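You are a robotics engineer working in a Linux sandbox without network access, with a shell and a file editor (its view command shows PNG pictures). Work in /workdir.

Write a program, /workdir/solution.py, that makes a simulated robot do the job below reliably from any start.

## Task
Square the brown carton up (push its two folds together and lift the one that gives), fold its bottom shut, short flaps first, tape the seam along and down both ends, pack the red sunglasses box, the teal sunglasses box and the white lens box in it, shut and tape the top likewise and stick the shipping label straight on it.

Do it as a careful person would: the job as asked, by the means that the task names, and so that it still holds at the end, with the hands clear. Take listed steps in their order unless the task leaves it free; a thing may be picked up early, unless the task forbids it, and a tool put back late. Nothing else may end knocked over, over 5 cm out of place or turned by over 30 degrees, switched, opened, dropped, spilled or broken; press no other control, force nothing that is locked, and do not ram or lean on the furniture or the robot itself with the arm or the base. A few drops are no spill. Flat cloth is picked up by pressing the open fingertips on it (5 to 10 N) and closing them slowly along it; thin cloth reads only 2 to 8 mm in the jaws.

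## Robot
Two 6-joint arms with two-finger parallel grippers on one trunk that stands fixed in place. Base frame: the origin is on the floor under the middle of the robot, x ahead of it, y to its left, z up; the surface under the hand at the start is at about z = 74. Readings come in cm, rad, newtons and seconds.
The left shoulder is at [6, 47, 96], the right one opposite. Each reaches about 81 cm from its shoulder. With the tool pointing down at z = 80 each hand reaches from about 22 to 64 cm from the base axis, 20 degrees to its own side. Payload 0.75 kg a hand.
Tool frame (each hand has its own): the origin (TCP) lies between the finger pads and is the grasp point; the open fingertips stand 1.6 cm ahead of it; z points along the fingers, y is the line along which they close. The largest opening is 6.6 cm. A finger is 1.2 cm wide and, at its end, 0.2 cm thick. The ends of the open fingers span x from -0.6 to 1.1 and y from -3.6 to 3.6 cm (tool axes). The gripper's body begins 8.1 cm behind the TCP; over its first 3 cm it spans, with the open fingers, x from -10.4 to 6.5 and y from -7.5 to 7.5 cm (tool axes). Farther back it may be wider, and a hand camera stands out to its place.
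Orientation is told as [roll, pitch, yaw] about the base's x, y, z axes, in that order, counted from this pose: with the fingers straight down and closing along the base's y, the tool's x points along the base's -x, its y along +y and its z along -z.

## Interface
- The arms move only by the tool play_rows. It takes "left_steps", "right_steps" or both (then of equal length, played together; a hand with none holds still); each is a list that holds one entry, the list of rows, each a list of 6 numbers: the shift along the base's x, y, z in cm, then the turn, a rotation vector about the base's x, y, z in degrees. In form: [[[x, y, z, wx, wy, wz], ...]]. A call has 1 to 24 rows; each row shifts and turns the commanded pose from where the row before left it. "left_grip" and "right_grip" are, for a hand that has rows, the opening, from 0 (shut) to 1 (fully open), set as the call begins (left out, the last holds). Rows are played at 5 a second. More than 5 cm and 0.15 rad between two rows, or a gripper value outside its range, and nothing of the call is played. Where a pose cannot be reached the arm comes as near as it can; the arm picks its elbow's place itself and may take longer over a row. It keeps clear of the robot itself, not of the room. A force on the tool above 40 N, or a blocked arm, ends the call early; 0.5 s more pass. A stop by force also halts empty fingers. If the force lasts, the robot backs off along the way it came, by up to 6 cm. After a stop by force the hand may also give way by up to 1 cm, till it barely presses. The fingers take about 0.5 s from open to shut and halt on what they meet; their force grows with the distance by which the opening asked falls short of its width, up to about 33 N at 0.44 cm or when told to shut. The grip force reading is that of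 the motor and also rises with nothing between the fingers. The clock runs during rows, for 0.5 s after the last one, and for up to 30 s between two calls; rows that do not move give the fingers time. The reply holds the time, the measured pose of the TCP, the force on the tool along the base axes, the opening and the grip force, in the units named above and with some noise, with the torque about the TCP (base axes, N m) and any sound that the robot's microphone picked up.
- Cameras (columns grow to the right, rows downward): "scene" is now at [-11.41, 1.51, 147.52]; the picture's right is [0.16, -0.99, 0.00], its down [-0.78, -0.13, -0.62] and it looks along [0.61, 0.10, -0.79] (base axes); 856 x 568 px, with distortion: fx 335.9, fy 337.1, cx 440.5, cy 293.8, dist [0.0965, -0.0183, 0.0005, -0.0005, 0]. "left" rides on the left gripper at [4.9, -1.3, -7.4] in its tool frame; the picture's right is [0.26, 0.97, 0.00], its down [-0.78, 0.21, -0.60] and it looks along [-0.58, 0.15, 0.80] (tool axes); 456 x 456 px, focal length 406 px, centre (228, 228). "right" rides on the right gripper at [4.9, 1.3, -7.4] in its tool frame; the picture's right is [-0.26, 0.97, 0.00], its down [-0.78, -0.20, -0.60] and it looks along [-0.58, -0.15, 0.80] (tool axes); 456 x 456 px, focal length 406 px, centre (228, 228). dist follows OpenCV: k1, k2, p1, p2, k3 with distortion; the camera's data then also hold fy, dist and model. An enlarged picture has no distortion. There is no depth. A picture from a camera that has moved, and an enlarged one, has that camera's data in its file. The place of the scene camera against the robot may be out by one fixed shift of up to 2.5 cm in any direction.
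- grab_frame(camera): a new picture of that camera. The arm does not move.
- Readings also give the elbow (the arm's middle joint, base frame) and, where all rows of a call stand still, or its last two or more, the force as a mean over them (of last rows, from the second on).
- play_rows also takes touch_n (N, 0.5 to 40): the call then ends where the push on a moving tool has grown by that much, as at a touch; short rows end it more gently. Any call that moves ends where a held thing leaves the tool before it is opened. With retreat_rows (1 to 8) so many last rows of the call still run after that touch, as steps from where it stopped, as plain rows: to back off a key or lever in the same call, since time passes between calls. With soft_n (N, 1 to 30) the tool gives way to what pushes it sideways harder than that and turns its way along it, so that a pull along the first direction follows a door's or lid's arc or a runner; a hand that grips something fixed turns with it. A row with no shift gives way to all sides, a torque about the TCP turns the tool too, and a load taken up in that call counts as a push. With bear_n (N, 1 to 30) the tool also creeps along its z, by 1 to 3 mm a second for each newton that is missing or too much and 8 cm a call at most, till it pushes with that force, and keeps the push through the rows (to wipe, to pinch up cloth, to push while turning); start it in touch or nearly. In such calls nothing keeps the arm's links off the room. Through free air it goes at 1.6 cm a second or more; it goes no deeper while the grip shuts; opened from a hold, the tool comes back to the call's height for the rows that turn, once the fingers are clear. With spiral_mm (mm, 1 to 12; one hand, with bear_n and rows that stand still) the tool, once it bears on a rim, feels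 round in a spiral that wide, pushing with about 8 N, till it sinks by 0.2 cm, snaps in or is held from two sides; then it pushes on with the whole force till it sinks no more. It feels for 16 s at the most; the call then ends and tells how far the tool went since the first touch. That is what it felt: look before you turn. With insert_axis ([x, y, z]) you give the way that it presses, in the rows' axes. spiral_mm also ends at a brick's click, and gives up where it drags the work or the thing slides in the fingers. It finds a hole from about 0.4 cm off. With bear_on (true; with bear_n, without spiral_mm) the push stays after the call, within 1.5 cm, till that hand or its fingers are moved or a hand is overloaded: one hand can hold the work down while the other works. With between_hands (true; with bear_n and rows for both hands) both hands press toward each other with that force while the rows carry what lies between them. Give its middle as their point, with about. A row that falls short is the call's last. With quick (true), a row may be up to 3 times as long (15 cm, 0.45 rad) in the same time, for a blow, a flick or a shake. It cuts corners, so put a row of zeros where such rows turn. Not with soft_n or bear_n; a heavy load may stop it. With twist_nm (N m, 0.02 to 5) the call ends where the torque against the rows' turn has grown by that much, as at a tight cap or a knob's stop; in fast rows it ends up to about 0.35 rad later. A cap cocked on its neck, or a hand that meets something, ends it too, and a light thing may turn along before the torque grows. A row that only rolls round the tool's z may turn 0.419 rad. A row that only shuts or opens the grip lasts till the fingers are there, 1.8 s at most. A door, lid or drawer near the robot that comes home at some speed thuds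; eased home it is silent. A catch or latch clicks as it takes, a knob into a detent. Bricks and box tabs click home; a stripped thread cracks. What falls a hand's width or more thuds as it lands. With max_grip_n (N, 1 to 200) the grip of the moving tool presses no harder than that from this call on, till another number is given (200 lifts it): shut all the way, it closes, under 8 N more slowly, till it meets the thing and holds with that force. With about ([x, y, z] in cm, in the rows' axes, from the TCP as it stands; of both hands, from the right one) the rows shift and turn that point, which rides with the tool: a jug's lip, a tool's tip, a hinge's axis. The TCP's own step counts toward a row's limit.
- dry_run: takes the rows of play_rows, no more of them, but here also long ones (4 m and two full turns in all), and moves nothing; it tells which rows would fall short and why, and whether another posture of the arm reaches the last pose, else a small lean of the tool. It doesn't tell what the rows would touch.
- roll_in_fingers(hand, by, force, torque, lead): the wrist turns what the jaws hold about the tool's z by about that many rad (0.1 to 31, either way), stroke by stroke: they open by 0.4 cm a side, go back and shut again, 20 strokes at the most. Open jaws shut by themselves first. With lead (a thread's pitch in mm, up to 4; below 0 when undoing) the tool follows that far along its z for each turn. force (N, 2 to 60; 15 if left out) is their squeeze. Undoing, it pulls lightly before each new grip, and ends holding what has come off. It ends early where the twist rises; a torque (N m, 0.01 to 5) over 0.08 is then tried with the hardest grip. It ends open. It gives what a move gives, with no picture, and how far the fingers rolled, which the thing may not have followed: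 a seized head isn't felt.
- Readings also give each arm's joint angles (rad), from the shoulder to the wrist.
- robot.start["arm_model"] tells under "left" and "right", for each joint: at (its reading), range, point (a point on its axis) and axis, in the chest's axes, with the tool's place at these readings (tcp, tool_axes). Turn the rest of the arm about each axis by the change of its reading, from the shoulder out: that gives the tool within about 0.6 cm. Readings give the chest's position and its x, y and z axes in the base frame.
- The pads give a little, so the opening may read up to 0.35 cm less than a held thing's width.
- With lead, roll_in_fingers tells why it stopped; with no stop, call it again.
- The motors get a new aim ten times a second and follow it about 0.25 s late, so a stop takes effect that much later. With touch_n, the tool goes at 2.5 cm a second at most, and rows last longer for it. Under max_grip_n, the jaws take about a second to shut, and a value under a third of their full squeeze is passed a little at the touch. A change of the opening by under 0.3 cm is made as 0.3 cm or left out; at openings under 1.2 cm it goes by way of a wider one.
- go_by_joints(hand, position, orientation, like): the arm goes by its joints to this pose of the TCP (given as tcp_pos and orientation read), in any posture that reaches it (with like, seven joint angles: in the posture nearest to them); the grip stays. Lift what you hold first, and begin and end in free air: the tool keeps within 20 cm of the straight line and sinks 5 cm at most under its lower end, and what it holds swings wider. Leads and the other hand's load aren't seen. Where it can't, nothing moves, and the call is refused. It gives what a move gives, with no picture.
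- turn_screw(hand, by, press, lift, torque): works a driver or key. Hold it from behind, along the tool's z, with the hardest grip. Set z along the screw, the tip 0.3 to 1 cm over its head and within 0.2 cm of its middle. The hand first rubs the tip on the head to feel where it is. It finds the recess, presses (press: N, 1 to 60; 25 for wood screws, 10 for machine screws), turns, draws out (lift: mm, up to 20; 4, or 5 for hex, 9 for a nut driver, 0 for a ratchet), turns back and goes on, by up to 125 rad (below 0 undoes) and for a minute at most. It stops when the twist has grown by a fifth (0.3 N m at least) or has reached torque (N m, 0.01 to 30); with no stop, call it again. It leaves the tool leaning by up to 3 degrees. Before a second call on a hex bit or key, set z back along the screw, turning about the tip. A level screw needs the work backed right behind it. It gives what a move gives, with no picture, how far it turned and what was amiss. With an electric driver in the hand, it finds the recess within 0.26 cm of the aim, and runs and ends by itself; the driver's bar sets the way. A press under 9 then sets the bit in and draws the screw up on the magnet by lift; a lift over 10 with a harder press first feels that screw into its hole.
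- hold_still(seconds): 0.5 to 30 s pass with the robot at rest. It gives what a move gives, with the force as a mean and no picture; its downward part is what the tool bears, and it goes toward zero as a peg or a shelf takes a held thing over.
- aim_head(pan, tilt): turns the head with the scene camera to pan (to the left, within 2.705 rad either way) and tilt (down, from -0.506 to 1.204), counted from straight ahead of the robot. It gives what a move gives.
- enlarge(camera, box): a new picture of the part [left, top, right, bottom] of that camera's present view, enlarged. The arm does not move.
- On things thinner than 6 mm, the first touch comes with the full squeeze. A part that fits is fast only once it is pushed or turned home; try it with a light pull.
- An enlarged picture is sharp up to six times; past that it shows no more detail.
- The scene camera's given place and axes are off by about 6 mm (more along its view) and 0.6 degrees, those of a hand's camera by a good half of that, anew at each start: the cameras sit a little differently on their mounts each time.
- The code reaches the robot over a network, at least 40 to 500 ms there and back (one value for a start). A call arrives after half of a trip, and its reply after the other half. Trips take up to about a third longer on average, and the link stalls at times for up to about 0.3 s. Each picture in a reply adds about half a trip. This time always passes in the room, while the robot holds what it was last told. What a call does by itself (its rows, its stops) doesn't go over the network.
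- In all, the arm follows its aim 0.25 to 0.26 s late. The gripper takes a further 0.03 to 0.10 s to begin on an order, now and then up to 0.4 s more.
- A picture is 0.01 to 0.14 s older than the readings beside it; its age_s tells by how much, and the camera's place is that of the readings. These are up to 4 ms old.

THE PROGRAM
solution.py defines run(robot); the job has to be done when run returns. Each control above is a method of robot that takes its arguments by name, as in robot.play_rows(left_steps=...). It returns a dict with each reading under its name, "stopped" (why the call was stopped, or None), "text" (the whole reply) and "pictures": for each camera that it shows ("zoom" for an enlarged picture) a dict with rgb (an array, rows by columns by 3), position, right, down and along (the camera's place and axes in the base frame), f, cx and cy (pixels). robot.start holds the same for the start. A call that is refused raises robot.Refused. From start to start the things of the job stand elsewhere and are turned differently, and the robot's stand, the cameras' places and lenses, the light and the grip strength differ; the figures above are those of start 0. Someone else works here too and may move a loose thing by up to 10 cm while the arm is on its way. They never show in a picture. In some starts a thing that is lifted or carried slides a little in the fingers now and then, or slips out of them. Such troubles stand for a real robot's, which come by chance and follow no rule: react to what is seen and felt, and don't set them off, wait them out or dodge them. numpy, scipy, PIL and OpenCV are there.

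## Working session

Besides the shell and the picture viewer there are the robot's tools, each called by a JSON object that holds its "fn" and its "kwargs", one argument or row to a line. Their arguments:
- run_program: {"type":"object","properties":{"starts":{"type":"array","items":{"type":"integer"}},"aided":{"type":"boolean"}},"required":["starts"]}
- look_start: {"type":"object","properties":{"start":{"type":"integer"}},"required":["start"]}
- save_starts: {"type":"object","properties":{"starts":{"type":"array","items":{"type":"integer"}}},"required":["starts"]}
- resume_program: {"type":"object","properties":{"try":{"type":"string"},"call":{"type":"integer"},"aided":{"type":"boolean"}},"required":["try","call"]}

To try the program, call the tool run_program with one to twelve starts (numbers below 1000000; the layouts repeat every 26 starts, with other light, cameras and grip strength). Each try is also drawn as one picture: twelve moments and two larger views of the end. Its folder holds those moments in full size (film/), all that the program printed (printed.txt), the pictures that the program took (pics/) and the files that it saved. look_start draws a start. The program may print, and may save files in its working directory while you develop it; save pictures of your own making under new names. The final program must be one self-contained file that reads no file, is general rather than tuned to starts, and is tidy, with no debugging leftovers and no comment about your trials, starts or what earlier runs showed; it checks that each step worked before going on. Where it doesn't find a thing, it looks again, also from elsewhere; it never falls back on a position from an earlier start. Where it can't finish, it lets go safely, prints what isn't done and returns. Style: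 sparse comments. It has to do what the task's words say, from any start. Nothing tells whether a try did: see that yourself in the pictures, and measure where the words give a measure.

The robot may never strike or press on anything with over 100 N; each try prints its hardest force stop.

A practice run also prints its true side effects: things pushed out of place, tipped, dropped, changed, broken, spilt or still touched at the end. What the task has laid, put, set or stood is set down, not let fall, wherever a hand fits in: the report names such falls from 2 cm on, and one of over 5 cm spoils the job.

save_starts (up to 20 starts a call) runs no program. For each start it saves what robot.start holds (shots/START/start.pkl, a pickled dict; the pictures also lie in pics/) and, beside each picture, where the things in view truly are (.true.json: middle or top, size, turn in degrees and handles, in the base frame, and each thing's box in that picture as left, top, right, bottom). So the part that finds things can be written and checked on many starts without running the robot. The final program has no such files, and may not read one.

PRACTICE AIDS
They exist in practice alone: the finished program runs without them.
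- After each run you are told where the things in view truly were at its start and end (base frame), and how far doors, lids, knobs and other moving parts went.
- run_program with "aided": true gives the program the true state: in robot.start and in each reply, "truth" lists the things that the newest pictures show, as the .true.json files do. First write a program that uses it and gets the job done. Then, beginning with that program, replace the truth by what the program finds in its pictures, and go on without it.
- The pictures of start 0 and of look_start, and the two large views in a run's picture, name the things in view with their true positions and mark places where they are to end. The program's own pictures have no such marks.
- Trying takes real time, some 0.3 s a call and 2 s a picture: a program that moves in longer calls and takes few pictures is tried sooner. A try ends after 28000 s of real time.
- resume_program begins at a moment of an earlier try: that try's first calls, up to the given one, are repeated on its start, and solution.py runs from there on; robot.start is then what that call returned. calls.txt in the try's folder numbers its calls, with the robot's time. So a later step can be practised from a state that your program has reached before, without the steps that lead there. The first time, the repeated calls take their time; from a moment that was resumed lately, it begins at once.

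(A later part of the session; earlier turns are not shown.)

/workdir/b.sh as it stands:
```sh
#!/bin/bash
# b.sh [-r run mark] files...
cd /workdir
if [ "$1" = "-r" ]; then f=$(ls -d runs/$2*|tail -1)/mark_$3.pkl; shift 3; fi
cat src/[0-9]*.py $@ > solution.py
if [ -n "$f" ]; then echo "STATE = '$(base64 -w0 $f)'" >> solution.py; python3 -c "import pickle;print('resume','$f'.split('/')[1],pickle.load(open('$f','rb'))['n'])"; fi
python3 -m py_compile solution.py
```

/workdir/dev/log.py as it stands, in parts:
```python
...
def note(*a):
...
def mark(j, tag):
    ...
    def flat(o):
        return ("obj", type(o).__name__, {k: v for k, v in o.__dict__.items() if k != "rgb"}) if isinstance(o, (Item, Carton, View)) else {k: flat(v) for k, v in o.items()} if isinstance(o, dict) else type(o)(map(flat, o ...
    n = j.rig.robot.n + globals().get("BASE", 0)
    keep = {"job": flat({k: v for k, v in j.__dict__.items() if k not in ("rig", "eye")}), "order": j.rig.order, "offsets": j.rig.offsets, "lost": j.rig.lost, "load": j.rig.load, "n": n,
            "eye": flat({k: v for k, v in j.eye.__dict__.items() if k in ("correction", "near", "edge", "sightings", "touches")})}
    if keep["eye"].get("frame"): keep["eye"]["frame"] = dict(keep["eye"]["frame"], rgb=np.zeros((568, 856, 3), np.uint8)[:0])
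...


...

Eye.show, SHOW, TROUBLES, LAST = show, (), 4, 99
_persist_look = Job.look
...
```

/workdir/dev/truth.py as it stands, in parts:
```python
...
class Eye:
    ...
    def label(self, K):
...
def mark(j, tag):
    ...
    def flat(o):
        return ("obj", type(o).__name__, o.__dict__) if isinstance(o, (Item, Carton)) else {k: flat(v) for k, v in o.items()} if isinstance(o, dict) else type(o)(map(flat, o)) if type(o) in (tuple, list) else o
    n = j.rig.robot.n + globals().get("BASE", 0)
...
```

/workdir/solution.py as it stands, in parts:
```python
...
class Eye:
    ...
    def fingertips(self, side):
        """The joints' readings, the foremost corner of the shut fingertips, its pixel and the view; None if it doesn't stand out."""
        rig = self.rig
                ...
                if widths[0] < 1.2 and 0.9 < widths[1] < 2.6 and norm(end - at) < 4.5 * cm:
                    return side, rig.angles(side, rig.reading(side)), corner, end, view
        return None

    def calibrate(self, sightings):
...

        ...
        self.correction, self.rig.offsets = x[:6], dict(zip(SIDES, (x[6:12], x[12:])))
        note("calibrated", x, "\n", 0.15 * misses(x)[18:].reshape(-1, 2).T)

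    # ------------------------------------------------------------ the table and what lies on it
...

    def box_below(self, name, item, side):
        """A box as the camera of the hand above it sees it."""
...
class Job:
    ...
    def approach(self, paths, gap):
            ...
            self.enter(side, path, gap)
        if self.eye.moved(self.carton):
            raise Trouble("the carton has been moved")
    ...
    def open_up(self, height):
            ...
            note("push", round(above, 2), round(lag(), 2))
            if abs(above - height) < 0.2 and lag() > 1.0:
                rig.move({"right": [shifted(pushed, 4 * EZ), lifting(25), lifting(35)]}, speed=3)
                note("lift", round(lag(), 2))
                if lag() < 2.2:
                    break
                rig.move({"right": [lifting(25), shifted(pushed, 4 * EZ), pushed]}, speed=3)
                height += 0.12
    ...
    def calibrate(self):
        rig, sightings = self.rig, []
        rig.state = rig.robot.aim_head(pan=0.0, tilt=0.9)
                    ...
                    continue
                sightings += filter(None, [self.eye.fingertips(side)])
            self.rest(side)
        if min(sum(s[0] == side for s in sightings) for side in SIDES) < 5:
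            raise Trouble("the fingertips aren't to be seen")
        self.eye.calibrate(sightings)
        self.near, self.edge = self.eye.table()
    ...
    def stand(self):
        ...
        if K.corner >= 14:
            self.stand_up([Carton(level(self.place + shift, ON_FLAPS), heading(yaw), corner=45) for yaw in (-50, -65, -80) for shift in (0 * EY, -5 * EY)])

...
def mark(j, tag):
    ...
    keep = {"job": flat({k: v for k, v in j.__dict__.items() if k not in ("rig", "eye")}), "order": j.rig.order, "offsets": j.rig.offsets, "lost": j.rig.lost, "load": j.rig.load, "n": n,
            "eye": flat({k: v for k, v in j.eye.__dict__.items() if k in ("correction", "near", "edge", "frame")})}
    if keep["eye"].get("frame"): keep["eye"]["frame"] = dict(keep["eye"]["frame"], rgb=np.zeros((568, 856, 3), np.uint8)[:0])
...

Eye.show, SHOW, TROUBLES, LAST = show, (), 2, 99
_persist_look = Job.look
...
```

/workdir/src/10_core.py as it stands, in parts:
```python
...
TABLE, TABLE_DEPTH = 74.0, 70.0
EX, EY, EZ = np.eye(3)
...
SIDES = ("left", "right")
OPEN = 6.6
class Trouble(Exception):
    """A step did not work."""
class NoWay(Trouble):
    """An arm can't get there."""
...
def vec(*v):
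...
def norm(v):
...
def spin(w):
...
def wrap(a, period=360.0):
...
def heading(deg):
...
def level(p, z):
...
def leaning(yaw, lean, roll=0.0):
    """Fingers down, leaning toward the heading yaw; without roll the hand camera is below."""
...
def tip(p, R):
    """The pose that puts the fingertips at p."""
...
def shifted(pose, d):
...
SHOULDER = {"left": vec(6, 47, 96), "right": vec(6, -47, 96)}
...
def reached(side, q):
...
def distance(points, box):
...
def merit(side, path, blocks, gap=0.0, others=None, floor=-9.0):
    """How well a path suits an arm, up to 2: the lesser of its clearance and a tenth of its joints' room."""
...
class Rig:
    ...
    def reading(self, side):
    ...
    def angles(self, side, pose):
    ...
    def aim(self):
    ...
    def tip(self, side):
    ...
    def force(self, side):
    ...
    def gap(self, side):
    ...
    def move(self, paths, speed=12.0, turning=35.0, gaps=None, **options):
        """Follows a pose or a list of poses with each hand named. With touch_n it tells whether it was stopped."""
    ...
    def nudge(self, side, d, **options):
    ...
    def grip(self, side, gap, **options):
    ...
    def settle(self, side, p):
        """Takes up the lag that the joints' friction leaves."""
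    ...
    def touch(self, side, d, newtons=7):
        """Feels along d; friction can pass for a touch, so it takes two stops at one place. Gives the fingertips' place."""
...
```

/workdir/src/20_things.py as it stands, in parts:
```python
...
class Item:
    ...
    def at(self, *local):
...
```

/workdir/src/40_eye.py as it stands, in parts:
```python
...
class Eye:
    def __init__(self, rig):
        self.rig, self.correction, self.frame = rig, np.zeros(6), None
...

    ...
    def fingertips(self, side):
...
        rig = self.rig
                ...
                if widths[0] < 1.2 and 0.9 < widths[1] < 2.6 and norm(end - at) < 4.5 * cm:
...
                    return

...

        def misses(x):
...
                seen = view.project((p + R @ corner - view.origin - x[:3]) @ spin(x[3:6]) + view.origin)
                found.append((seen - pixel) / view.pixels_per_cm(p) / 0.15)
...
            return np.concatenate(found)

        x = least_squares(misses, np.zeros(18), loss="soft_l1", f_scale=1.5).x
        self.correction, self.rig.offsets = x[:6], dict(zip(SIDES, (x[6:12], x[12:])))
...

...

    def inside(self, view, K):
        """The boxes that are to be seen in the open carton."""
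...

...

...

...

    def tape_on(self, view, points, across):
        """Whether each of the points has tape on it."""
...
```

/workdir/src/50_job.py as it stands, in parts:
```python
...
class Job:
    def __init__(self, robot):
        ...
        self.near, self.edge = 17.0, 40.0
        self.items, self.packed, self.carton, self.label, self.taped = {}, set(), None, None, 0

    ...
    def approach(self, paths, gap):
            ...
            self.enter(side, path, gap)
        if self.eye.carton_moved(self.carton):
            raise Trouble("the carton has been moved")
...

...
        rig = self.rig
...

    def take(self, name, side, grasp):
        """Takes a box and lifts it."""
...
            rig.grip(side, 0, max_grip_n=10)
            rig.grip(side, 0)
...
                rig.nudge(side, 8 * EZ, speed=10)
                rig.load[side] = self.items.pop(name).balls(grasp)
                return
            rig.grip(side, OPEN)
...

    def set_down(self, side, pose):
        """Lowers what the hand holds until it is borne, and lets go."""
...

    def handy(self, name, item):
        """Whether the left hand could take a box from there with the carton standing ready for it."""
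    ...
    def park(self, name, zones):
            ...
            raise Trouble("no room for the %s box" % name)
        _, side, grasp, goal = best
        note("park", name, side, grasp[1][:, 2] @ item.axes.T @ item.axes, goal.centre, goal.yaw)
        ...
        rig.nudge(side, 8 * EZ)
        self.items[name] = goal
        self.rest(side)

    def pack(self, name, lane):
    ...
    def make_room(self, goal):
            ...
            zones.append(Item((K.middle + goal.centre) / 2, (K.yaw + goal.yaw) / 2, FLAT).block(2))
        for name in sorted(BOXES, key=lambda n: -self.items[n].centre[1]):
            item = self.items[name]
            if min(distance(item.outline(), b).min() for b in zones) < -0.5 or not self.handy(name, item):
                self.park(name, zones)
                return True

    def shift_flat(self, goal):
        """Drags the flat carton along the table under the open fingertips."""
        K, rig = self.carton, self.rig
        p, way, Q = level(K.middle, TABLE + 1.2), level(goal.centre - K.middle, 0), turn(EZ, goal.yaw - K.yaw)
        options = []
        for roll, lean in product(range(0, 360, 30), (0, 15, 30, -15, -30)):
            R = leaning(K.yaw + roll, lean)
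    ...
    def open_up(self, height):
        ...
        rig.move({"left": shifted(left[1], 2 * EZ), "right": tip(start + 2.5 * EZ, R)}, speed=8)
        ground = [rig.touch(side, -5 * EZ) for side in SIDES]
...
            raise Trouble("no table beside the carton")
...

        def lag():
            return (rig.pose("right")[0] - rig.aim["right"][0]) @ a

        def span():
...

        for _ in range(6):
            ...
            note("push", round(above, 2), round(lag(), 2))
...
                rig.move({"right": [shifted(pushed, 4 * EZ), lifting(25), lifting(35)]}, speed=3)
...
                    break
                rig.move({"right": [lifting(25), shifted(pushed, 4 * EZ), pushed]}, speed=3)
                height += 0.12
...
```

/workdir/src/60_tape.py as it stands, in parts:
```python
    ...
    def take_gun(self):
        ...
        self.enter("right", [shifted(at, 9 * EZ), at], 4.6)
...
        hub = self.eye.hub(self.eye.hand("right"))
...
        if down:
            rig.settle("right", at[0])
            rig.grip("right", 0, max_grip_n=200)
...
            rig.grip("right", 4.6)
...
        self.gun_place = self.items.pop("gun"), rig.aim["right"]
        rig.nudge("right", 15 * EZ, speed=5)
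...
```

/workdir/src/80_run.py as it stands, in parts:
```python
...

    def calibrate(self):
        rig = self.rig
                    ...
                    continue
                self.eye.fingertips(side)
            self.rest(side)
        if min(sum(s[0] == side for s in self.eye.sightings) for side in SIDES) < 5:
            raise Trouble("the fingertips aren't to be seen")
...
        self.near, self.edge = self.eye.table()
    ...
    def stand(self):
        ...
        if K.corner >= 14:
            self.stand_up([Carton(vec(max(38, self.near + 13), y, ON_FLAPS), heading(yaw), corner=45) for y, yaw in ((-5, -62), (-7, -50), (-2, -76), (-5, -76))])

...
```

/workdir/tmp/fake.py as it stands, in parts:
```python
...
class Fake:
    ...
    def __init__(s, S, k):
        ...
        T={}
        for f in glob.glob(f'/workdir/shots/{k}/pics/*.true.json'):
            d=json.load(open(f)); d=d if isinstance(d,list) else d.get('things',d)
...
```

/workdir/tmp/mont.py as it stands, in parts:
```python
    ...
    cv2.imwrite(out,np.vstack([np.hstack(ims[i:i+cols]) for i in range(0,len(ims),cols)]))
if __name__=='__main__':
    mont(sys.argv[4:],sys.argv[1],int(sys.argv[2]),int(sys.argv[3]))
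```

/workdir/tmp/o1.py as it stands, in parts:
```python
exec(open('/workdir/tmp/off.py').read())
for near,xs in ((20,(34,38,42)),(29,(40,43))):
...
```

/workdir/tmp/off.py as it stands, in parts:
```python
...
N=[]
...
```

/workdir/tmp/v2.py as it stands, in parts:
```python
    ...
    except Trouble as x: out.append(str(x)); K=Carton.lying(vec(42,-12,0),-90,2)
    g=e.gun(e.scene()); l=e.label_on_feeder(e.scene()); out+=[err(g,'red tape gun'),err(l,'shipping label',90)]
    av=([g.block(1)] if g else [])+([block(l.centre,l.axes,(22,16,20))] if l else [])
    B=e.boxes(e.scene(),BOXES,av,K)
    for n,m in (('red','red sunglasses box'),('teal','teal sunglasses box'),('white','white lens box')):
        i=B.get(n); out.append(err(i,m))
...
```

```bash
cd /workdir; python3 - <<'EOF'
def rep(a,b,n=1):
    global s
    assert s.count(a)>=1,a
    s=s.replace(a,b) if n==0 else s.replace(a,b,n)
f='src/40_eye.py'; s=open(f).read()
rep("self.rig, self.correction, self.frame = rig, np.zeros(6), None","self.rig, self.correction, self.frame = rig, np.zeros(6), None\n        self.sightings, self.touches = [], {}")
rep('''        """The joints' readings, the foremost corner of the shut fingertips, its pixel and the view; None if it doesn't stand out."""''','''        """Notes where the foremost corner of the shut fingertips is seen, if it stands out."""''')
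rep('''                    return side, rig.angles(side, rig.reading(side)), corner, end, view
        return None
''','''                    self.sightings.append((side, rig.angles(side, rig.reading(side)), corner, end, view))
                    return
''')
a=s.index('    def calibrate'); b=s.index('        x = least_squares')
s=s[:a]+'''    def calibrate(self, *touching):
        """Finds the joints' offsets and the scene camera's true place from the sightings, and from fingertips on the table."""
        self.touches.update({side: self.rig.angles(side, self.rig.reading(side)) for side in touching})

        def misses(x):
            found, offsets = [x / np.r_[[1.5] * 3, [0.4] * 3, [1.3] * 12]], dict(zip(SIDES, (x[6:12], x[12:])))
            for side, q, corner, pixel, view in self.sightings:
                p, R = reached(side, q + offsets[side])
                seen = view.project((p + R @ corner - view.origin - x[:3]) @ spin(x[3:6]) + view.origin)
                found.append((seen - pixel) / view.pixels_per_cm(p) / 0.15)
            for side, q in self.touches.items():
                p, R = reached(side, q + offsets[side])
                found.append([(p[2] + 1.6 * R[2, 2] - 0.55 * abs(R[2, 0]) - TABLE) / 0.2])
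            return np.concatenate(found)

'''+s[b:]
rep('''note("calibrated", x, "\\n", 0.15 * misses(x)[18:].reshape(-1, 2).T)''','''note("calibrated", x, len(self.sightings), np.median(np.abs(0.15 * misses(x)[18:])).round(2), 0.2 * misses(x)[-2:])''')
a=s.index('    def box_below'); b=s.index('    def inside')
s=s[:a]+s[b:]
a=s.index('    def moved'); b=s.index('    def tape_on')
s=s[:a]+'''    def moved(self, shape, row, p, radius, colour, weight):
        """Whether a shape is clearly seen somewhere else than where it was."""
        view, fixed = self.zoom(p, radius), [0] * (len(row) - 3)
        match = Match(view, p, colour, weight, self.arms(view))
        q, score, _ = match.search(shape, row, [4, 4, 10] + fixed, 1500)
        here = match.search(shape, row, [0.2, 0.2, 0.5] + fixed, 30)[1]
        note("moved?", colour, (q - row)[:3], round(score), round(here))
        return norm((q - row)[:3] / (1, 1, 4)) > 1.3 and score > here + 0.4 * radius

    def carton_moved(self, K):
        return self.moved(self.shape(K), self.row(K), K.middle, 27, "brown", 0.08)

    def box_moved(self, name, item):
        return self.moved(lambda q: box_panels(q, item.size, TABLE, name != "white"), vec(*item.centre[:2], item.yaw), item.centre, 16, name, 0.4)

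'''+s[b:]
open(f,'w').write(s)

f='src/50_job.py'; s=open(f).read()
rep("self.eye.moved(self.carton)","self.eye.carton_moved(self.carton)")
a=s.index('    def take('); b=s.index('    def set_down')
s=s[:a]+'''    def reach_down(self, side, pose, height):
        """Lowers the open hand onto a thing; if it meets something on the way it goes back up."""
        rig = self.rig
        rig.move({side: shifted(pose, height * EZ)}, speed=6)
        rig.settle(side, pose[0] + height * EZ)
        rig.touch(side, (pose[0][2] + 0.5 - rig.pose(side)[0][2]) * EZ, 9)
        note("reach", rig.pose(side)[0] - pose[0])
        return rig.pose(side)[0][2] < pose[0][2] + 1.1

    def take(self, name, side, grasp):
        """Takes a box and lifts it."""
        rig, item = self.rig, self.items[name]
        self.enter(side, [item.held(grasp, lift) for lift in (7, 0)], OPEN)
        if self.reach_down(side, item.held(grasp), 5.5) and not self.eye.box_moved(name, item):
            rig.grip(side, 0, max_grip_n=10)
            rig.grip(side, 0)
            note("gap", name, rig.gap(side))
            if 3.3 < rig.gap(side) < item.size[1] + 1.4:
                rig.nudge(side, 8 * EZ, speed=10)
                rig.load[side] = self.items.pop(name).balls(grasp)
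                return
            rig.grip(side, OPEN)
        rig.nudge(side, 8 * EZ, speed=6)
        raise Trouble("the %s box isn't where it was" % name)

'''+s[b:]
rep('''        ground = [rig.touch(side, -5 * EZ) for side in SIDES]
        if any(p is None for p in ground):
            raise Trouble("no table beside the carton")
        floor, lift = ground[1][2], height + 0.45

        def lag():
            return (rig.pose("right")[0] - rig.aim["right"][0]) @ a
''','''        ground = [rig.touch(side, -5 * EZ) for side in SIDES]
        if any(p is None or abs(p[2] - TABLE) > 1.6 for p in ground):
            raise Trouble("no table beside the carton")
        self.eye.calibrate(*SIDES)
        floor, lift = rig.tip("right")[2], height + 0.45

        def lag():
            return (rig.pose("right")[0] - rig.aim["right"][0]) @ a

        def span():
            return norm(rig.tip("right") - rig.tip("left"))
''')
rep('''            if abs(above - height) < 0.2 and lag() > 1.0:
                rig.move({"right": [shifted(pushed, 4 * EZ), lifting(25), lifting(35)]}, speed=3)
                note("lift", round(lag(), 2))
                if lag() < 2.2:
                    break
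''','''            if -0.15 < above - height < 0.25 and lag() > 1.0:
                flat = span()
                rig.move({"right": [shifted(pushed, 4 * EZ), lifting(25), lifting(35)]}, speed=3)
                note("lift", round(lag(), 2), round(flat, 1), round(span() - flat, 2), rig.force("right"))
                if span() < flat - 0.7:
                    break
''')
open(f,'w').write(s)

f='src/60_tape.py'; s=open(f).read()
a=s.index('        hub = self.eye.hub(self.eye.hand'); b=s.index('        self.gun_place')
s=s[:a]+'''        down = self.reach_down("right", at, 7)
        hub = self.eye.hub(self.eye.hand("right"))
        note("hub", hub, gun.at(*GUN_PARTS[1][0]), self.eye.hub(self.eye.zoom(gun.centre, 20)))
        if down:
            rig.settle("right", at[0])
            rig.grip("right", 0, max_grip_n=200)
            note("gap gun", rig.gap("right"))
        if abs(rig.gap("right") - GUN_HANDLE[1]) > 0.7:
            rig.grip("right", 4.6)
            rig.nudge("right", 9 * EZ, speed=6)
            raise Trouble("the tape gun isn't where it was")
'''+s[b:]
open(f,'w').write(s)

f='src/80_run.py'; s=open(f).read()
rep("rig, sightings = self.rig, []","rig = self.rig")
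rep("sightings += filter(None, [self.eye.fingertips(side)])","self.eye.fingertips(side)")
rep("for s in sightings)","for s in self.eye.sightings)"); rep("self.eye.calibrate(sightings)","self.eye.calibrate()")
rep("[Carton(level(self.place + shift, ON_FLAPS), heading(yaw), corner=45) for yaw in (-50, -65, -80) for shift in (0 * EY, -5 * EY)]",
    "[Carton(vec(max(38, self.near + 13), y, ON_FLAPS), heading(yaw), corner=45) for y, yaw in ((-5, -62), (-7, -50), (-2, -76), (-5, -76))]")
open(f,'w').write(s)
f='dev/log.py'; s=open(f).read()
rep('''        return ("obj", type(o).__name__, o.__dict__) if isinstance(o, (Item, Carton))''','''        return ("obj", type(o).__name__, {k: v for k, v in o.__dict__.items() if k != "rgb"}) if isinstance(o, (Item, Carton, View))''')
rep('"near", "edge", "frame")','"near", "edge", "sightings", "touches")')
rep('TROUBLES, LAST = show, (), 2, 99','TROUBLES, LAST = show, (), 4, 99')
open(f,'w').write(s)
EOF
cat > tmp/o2.py <<'EOF'
exec(open('/workdir/tmp/off.py').read())
NEAR=[25.5,22,20,20.2,20.7,29,20.2,22,22.7,19,26.5,25.2,21]; EDGE=[51,38.5,34.5,35,31,46,45.5,44.5,29,39,35.2,36,29.5]
def truth(k):
    T={}
    for f in glob.glob(f'shots/{k}/pics/*.true.json')+[f'tmp/extra{k}.json']*os.path.exists(f'tmp/extra{k}.json'):
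        T.update({t['name']:t for t in json.load(open(f))['things']})
    return T
import os
def setup(k):
    j=job(NEAR[k],EDGE[k],k); T=truth(k); t=T['brown carton inside']; yaw=t['yaw']
    j.carton=Carton.lying(vec(*t['top'])-4.5*heading(yaw-90),yaw,2)
    for n,m in (('red','red sunglasses box'),('teal','teal sunglasses box'),('white','white lens box')):
        if m in T: j.items[n]=Item(T[m]['centre'],T[m]['yaw'],BOXES[n])
    g=T.get('red tape gun',dict(centre=(NEAR[k]+26,EDGE[k]-92),yaw=5)); j.items['gun']=Item(g['centre'],g['yaw'],GUN)
    l=T['shipping label']; j.label=Item(l['centre'],l['yaw']+90,LABEL); j.items['feeder']=Item(j.label.at(1.4,0,0),j.label.yaw,FEEDER)
    j.find_gun=j.find_label=j.find_boxes=j.rest=j.enter=j.take=j.set_down=j.rig.nudge=lambda *a,**k:None; j.look=lambda: j.carton
    return j
if __name__=='__main__':
  for k in map(int,sys.argv[1:]):
    j=setup(k); K=j.carton; out=[k,K.foot[:2],K.yaw]
    if len(j.items)<5: print(k,'incomplete',list(j.items)); continue
    try:
        for _ in range(8):
            N.clear()
            try:
                if j.prepare(): break
                out+=[(n[1],n[2][0],n[4][:2]) for n in N if n[0]=='park']
            except Planned:
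                g=j.flat_spot(); j.carton=Carton.lying(g.centre-8.5*g.axes[:,0],g.yaw,2); out.append(('drag',(g.centre-K.middle)[:2],g.yaw))
        out.append(('open',room(j.open_up,0.33))); K=j.carton; j.carton=Carton.lying(K.foot,K.yaw,20); j.eye.carton=lambda K:K
        j.rig.tip=lambda s:K.foot-12.5*K.a
        out.append(('stand',room(j.stand))); g=N[-1][-1]; out.append(g[3:])
        j.carton=Carton(g[4],heading(g[5]),corner=43); out.append(('square',room(j.square,j.station(ON_FLAPS))))
    except Exception as e: out.append(repr(e))
    print(*out,flush=True)
EOF
(python3 tmp/o2.py 0 1 2 3 4 5 > tmp/a.txt 2>&1 & python3 tmp/o2.py 6 7 8 9 10 11 12 > tmp/b.txt 2>&1; wait); cat tmp/a.txt tmp/b.txt | sed 's/array//g'
```

```text
0 [41.3 -1.8] -74.0 ('red', 'l', ([35., 47.])) ('white', 'l', ([56., 47.])) ('drag', ([4., 0.]), -74.0) ('open', 2.0) ('stand', 2.0) (-5, ([38.5, -5. , 87.6]), -62.0) ('square', 2.0)
1 [ 34.8 -12.3] -76.0 ('red', 'l', ([31.5, 34.5])) ('white', 'l', ([49.5, 34.5])) ('drag', ([10.,  0.]), -76.0) ('open', 2.0) ('stand', 2.0) (-5, ([38. , -5. , 87.6]), -62.0) ('square', 2.0)
2 [ 51.6 -19.3] -101.0 ('red', 'l', ([50.5, 30.5])) ('white', 'l', ([26.5, 29. ])) ('open', 0.82) ('stand', 1.67) (-5, ([38. , -5. , 87.6]), -62.0) ('square', 2.0)
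3 [ 36.2 -19.7] -96.00000000000001 ('teal', 'l', ([29.7, 31. ])) ('red', 'l', ([31.2, 22. ])) Trouble('no room for the white box')
4 [ 40.5 -23.1] -90.0 ('teal', 'l', ([30.2, 27. ])) ('red', 'l', ([49.7, 27. ])) ('white', 'l', ([30.2, 18. ])) ('drag', ([8., 4.]), -90.0) ('open', 1.3) ('stand', 2.0) (-5, ([38. , -5. , 87.6]), -62.0) ('square', 2.0)
5 [49.9 -6. ] -90.0 ('red', 'l', ([38.5, 42. ])) ('white', 'l', ([55., 42.])) ('open', 2.0) ('stand', 2.0) (-5, ([42. , -2. , 87.6]), -76.0) ('square', 1.25)
6 [33.7 -7.3] -94.0 ('red', 'l', ([29.7, 41.5])) ('white', 'l', ([47.7, 41.5])) ('drag', ([16.,  0.]), -89.0) ('open', 2.0) ('stand', 1.83) (-5, ([38. , -5. , 87.6]), -62.0) ('square', 2.0)
7 [45.3 -9.2] -114.00000000000001 ('red', 'l', ([31.5, 40.5])) ('white', 'l', ([55.5, 40.5])) ('drag', ([8., 4.]), -94.00000000000001) ('open', 2.0) ('stand', 1.45) (-5, ([38. , -5. , 87.6]), -62.0) ('square', 2.0)
8 [ 34.6 -18.1] -81.0 ('red', 'l', ([32.2, 25. ])) ('teal', 'l', ([51.7, 25. ])) ('white', 'l', ([44.2, 11.5])) ('drag', ([12.,  0.]), -81.0) ('open', 1.71) ('stand', 2.0) (-5, ([38. , -5. , 87.6]), -62.0) ('square', 2.0)
9 [ 32.8 -13.5] -91.0 ('red', 'l', ([52.5, 35. ])) ('white', 'l', ([27., 35.])) ('drag', ([16.,  0.]), -91.0) ('open', 1.91) ('stand', 1.83) (-5, ([38. , -5. , 87.6]), -62.0) ('square', 2.0)
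10 [ 41.5 -16.7] -64.0 ('teal', 'l', ([36. , 31.2])) ('red', 'l', ([55.5, 31.2])) ('white', 'l', ([31.5, 22.2])) ('open', 2.0) ('stand', 1.84) (-5, ([39.5, -2. , 87.6]), -76.0) ('square', 1.88)
11 [ 52.1 -16.3] -96.00000000000001 ('teal', 'l', ([33.2, 32. ])) ('white', 'l', ([51.2, 32. ])) ('red', 'l', ([33.2, 23. ])) ('white', 'l', ([51.2, 32. ])) ('open', 1.25) ('stand', 1.8) (-5, ([38.2, -5. , 87.6]), -62.0) ('square', 2.0)
12 [ 43.  -26.6] -78.0 ('white', 'l', ([26. , 25.5])) ('teal', 'l', ([41. , 25.5])) ('white', 'l', ([26., 24.])) ('red', 'r', ([48.5, 10.5])) ('drag', ([2., 4.]), -78.0) ('open', 1.42) ('stand', 2.0) (-5, ([38. , -5. , 87.6]), -62.0) ('square', 2.0)
```

```bash
cd /workdir; cat > tmp/o3.py <<'EOF'
import sys; sys.argv=sys.argv[:1]
exec(open('/workdir/tmp/o2.py').read())
j=setup(3); j.prepare(); j.prepare(); it=j.items['white']; blocks=j.around('white')
for side in SIDES:
    H=[(round(c,1),round(merit(side,[it.held(g,7),it.held(g)],blocks,OPEN,floor=0),1),g[1][:,2].round(2)) for c,g in it.grasps(True)]
    print(side,[h for h in sorted(H,key=lambda h:h[0]) if h[1]>0][:6])
for x in (42,46,50,54):
    print(x,[(y,[yaw for yaw in range(0,180,15) if j.handy('white',Item((x,y),yaw,it.size))]) for y in (29,31.5)])
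print(j.flat_spot().centre, j.flat_spot().yaw)
EOF
python3 tmp/o3.py | sed 's/array//g'
```

```text
left []
right [(1.4, 0.3, ([ 0.5, -0.1, -0.8])), (1.4, 0.3, ([ 0.5, -0.1, -0.8])), (1.6, 0.5, ([ 0.6, -0.1, -0.8])), (1.6, 0.5, ([ 0.6, -0.1, -0.8])), (1.6, 0.5, ([ 0.6, -0.1, -0.8])), (1.6, 0.5, ([ 0.6, -0.1, -0.8]))]
42 [(29, [45]), (31.5, [15, 30, 45, 60])]
46 [(29, [45, 60, 75, 90, 105, 120]), (31.5, [15, 30, 45, 60, 75, 90, 105, 120, 135])]
50 [(29, [45, 60, 75, 90, 105, 120, 135]), (31.5, [45, 60, 75, 90, 105, 120, 135])]
54 [(29, [75, 90, 105, 120, 135]), (31.5, [75, 90, 105, 120, 135])]
[ 49.3 -24.1  74.7] -91.00000000000001
```

```bash
cd /workdir; python3 - <<'EOF'
def rep(a,b,n=1):
    global s
    assert s.count(a)>=1,a
    s=s.replace(a,b) if n==0 else s.replace(a,b,n)
f='src/50_job.py'; s=open(f).read()
a=s.index('    def handy('); b=s.index('        _, side, grasp, goal = best')
s=s[:a]+'''    def handy(self, name, item, room=1.2):
        """Whether the left hand could take a box from there with the carton standing ready for it."""
        blocks = self.around(name, "carton") + self.packing_place.blocks()
        return any(merit("left", [item.held(grasp, 7), item.held(grasp)], blocks, OPEN, floor=room) > room
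                   for grasp in (tip(-0.2 * EZ, leaning(flip, lean)) for flip in (0, 180) for lean in ((40, 30) if name == "white" else (0,))))

    def spare_places(self, name, zones, reach):
        """Free places on the table for a box, the best first."""
        item, found = self.items[name], []
        others = [b for n, i in self.items.items() if n != name for b in i.blocks()] + self.carton.blocks()
        for x, y, yaw in product(np.arange(self.near + 2, 60, 1.5), np.arange(self.edge - 2.5, -6, -1.5), range(0, 180, 15)):
            spot = Item((x, y), yaw, item.size)
            rim, far = spot.outline(), norm(spot.centre[:2] - SHOULDER["left"][:2])
            if far < reach and rim[:, 0].min() > max(self.near, 22) and rim[:, 1].max() < self.edge and all(distance(rim, b).min() > 0 for b in zones):
                room = min(distance(rim, b).min() for b in others)
                found += [(max(0, far - 50) / 6 - min(room, 3.5) - rim[:, 1].min() / 8 + rim[:, 0].max() / 30, spot)] * int(room > 1.6)
        return sorted(found, key=lambda s: s[0])

    def park(self, name, zones):
        """Moves a box out of the zones, to where the left hand can take it from above; failing that, nearer to that hand."""
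        item, blocks, rig = self.items[name], self.around(name), self.rig
        holds = []
        for side, (cost, grasp) in product(SIDES, item.grasps(skew=True)):
            m = merit(side, [item.held(grasp, 7), item.held(grasp)], blocks, OPEN, floor=0)
            holds += [(cost - min(m, 1.2) + 0.5 * (side == "right"), side, grasp)] * int(m > 0)
        holds.sort(key=lambda h: h[0])
        best, far = None, norm(item.centre[:2] - SHOULDER["left"][:2])
        for final in (True, False) if holds else ():
            for cost, spot in self.spare_places(name, zones * final, 57 if final else min(66, far - 5))[::3]:
                if best is not None and cost + holds[0][0] > best[0] or final and not self.handy(name, spot):
                    continue
                for (more, side, grasp), half in product(holds[:10] + holds[10::6], (0, 180)):
                    goal = Item(spot.centre, spot.yaw + half, item.size)
                    total = cost + more + abs(wrap(goal.yaw - item.yaw)) / 300
                    if (best is None or total < best[0]) and merit(side, [goal.held(grasp, 7), goal.held(grasp)], blocks, OPEN, floor=0.5) > 0.5:
                        best = total, side, grasp, goal
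            if best:
                break
        else:
            raise NoWay("no room for the %s box" % name)
'''+s[b:]
a=s.index('        for name in sorted(BOXES, key=lambda n: -self.items[n]'); b=s.index('    def shift_flat')
s=s[:a]+'''        for name in sorted(BOXES, key=lambda n: -self.items[n].centre[1]):
            item = self.items[name]
            hinders = min(distance(item.outline(), b).min() for b in zones) < -0.7
            if hinders or name not in self.parked and not self.handy(name, item, 0.6):
                try:
                    self.park(name, zones)
                    return True
                except NoWay:
                    if hinders:
                        raise

'''+s[b:]
rep("        self.items[name] = goal\n","        self.items[name] = goal\n        self.parked |= {name} if final else set()\n")
rep("self.items, self.packed, self.carton, self.label, self.taped = {}, set(), None, None, 0","self.carton, self.label, self.taped = None, None, 0\n        self.items, self.parked, self.packed = {}, set(), set()")
open(f,'w').write(s)
EOF
(python3 tmp/o2.py 3 4 > tmp/a.txt 2>&1 & python3 tmp/o2.py 8 11 12 > tmp/b.txt 2>&1; wait); cat tmp/a.txt tmp/b.txt | sed 's/array//g'; ./b.sh dev/log.py
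```

```text
3 [ 36.2 -19.7] -96.00000000000001 ('teal', 'l', ([31.2, 31. ])) ('red', 'l', ([55.2, 31. ])) ('white', 'r', ([26.7, 20.5])) ('drag', ([14.,  4.]), -91.00000000000001) ('open', 1.6) ('stand', 2.0) (-5, ([38. , -5. , 87.6]), -62.0) ('square', 2.0)
4 [ 40.5 -23.1] -90.0 ('red', 'l', ([49.7, 27. ])) ('white', 'l', ([25.7, 27. ])) ('drag', ([8., 4.]), -90.0) ('open', 1.3) ('stand', 2.0) (-5, ([38. , -5. , 87.6]), -62.0) ('square', 2.0)
8 [ 34.6 -18.1] -81.0 ('red', 'l', ([32.2, 25. ])) ('teal', 'l', ([51.7, 25. ])) ('white', 'l', ([41.2, 16. ])) ('drag', ([12.,  0.]), -81.0) ('open', 1.71) ('stand', 2.0) (-5, ([38. , -5. , 87.6]), -62.0) ('square', 2.0)
11 [ 52.1 -16.3] -96.00000000000001 ('teal', 'l', ([33.2, 32. ])) ('white', 'l', ([48.2, 32. ])) ('red', 'l', ([33.2, 23. ])) ('open', 1.25) ('stand', 1.8) (-5, ([38.2, -5. , 87.6]), -62.0) ('square', 2.0)
12 [ 43.  -26.6] -78.0 ('teal', 'l', ([30.5, 25.5])) ('red', 'l', ([54.5, 25.5])) ('drag', ([2., 4.]), -78.0) ('open', 1.42) ('stand', 2.0) (-5, ([38. , -5. , 87.6]), -62.0) ('square', 2.0)
```

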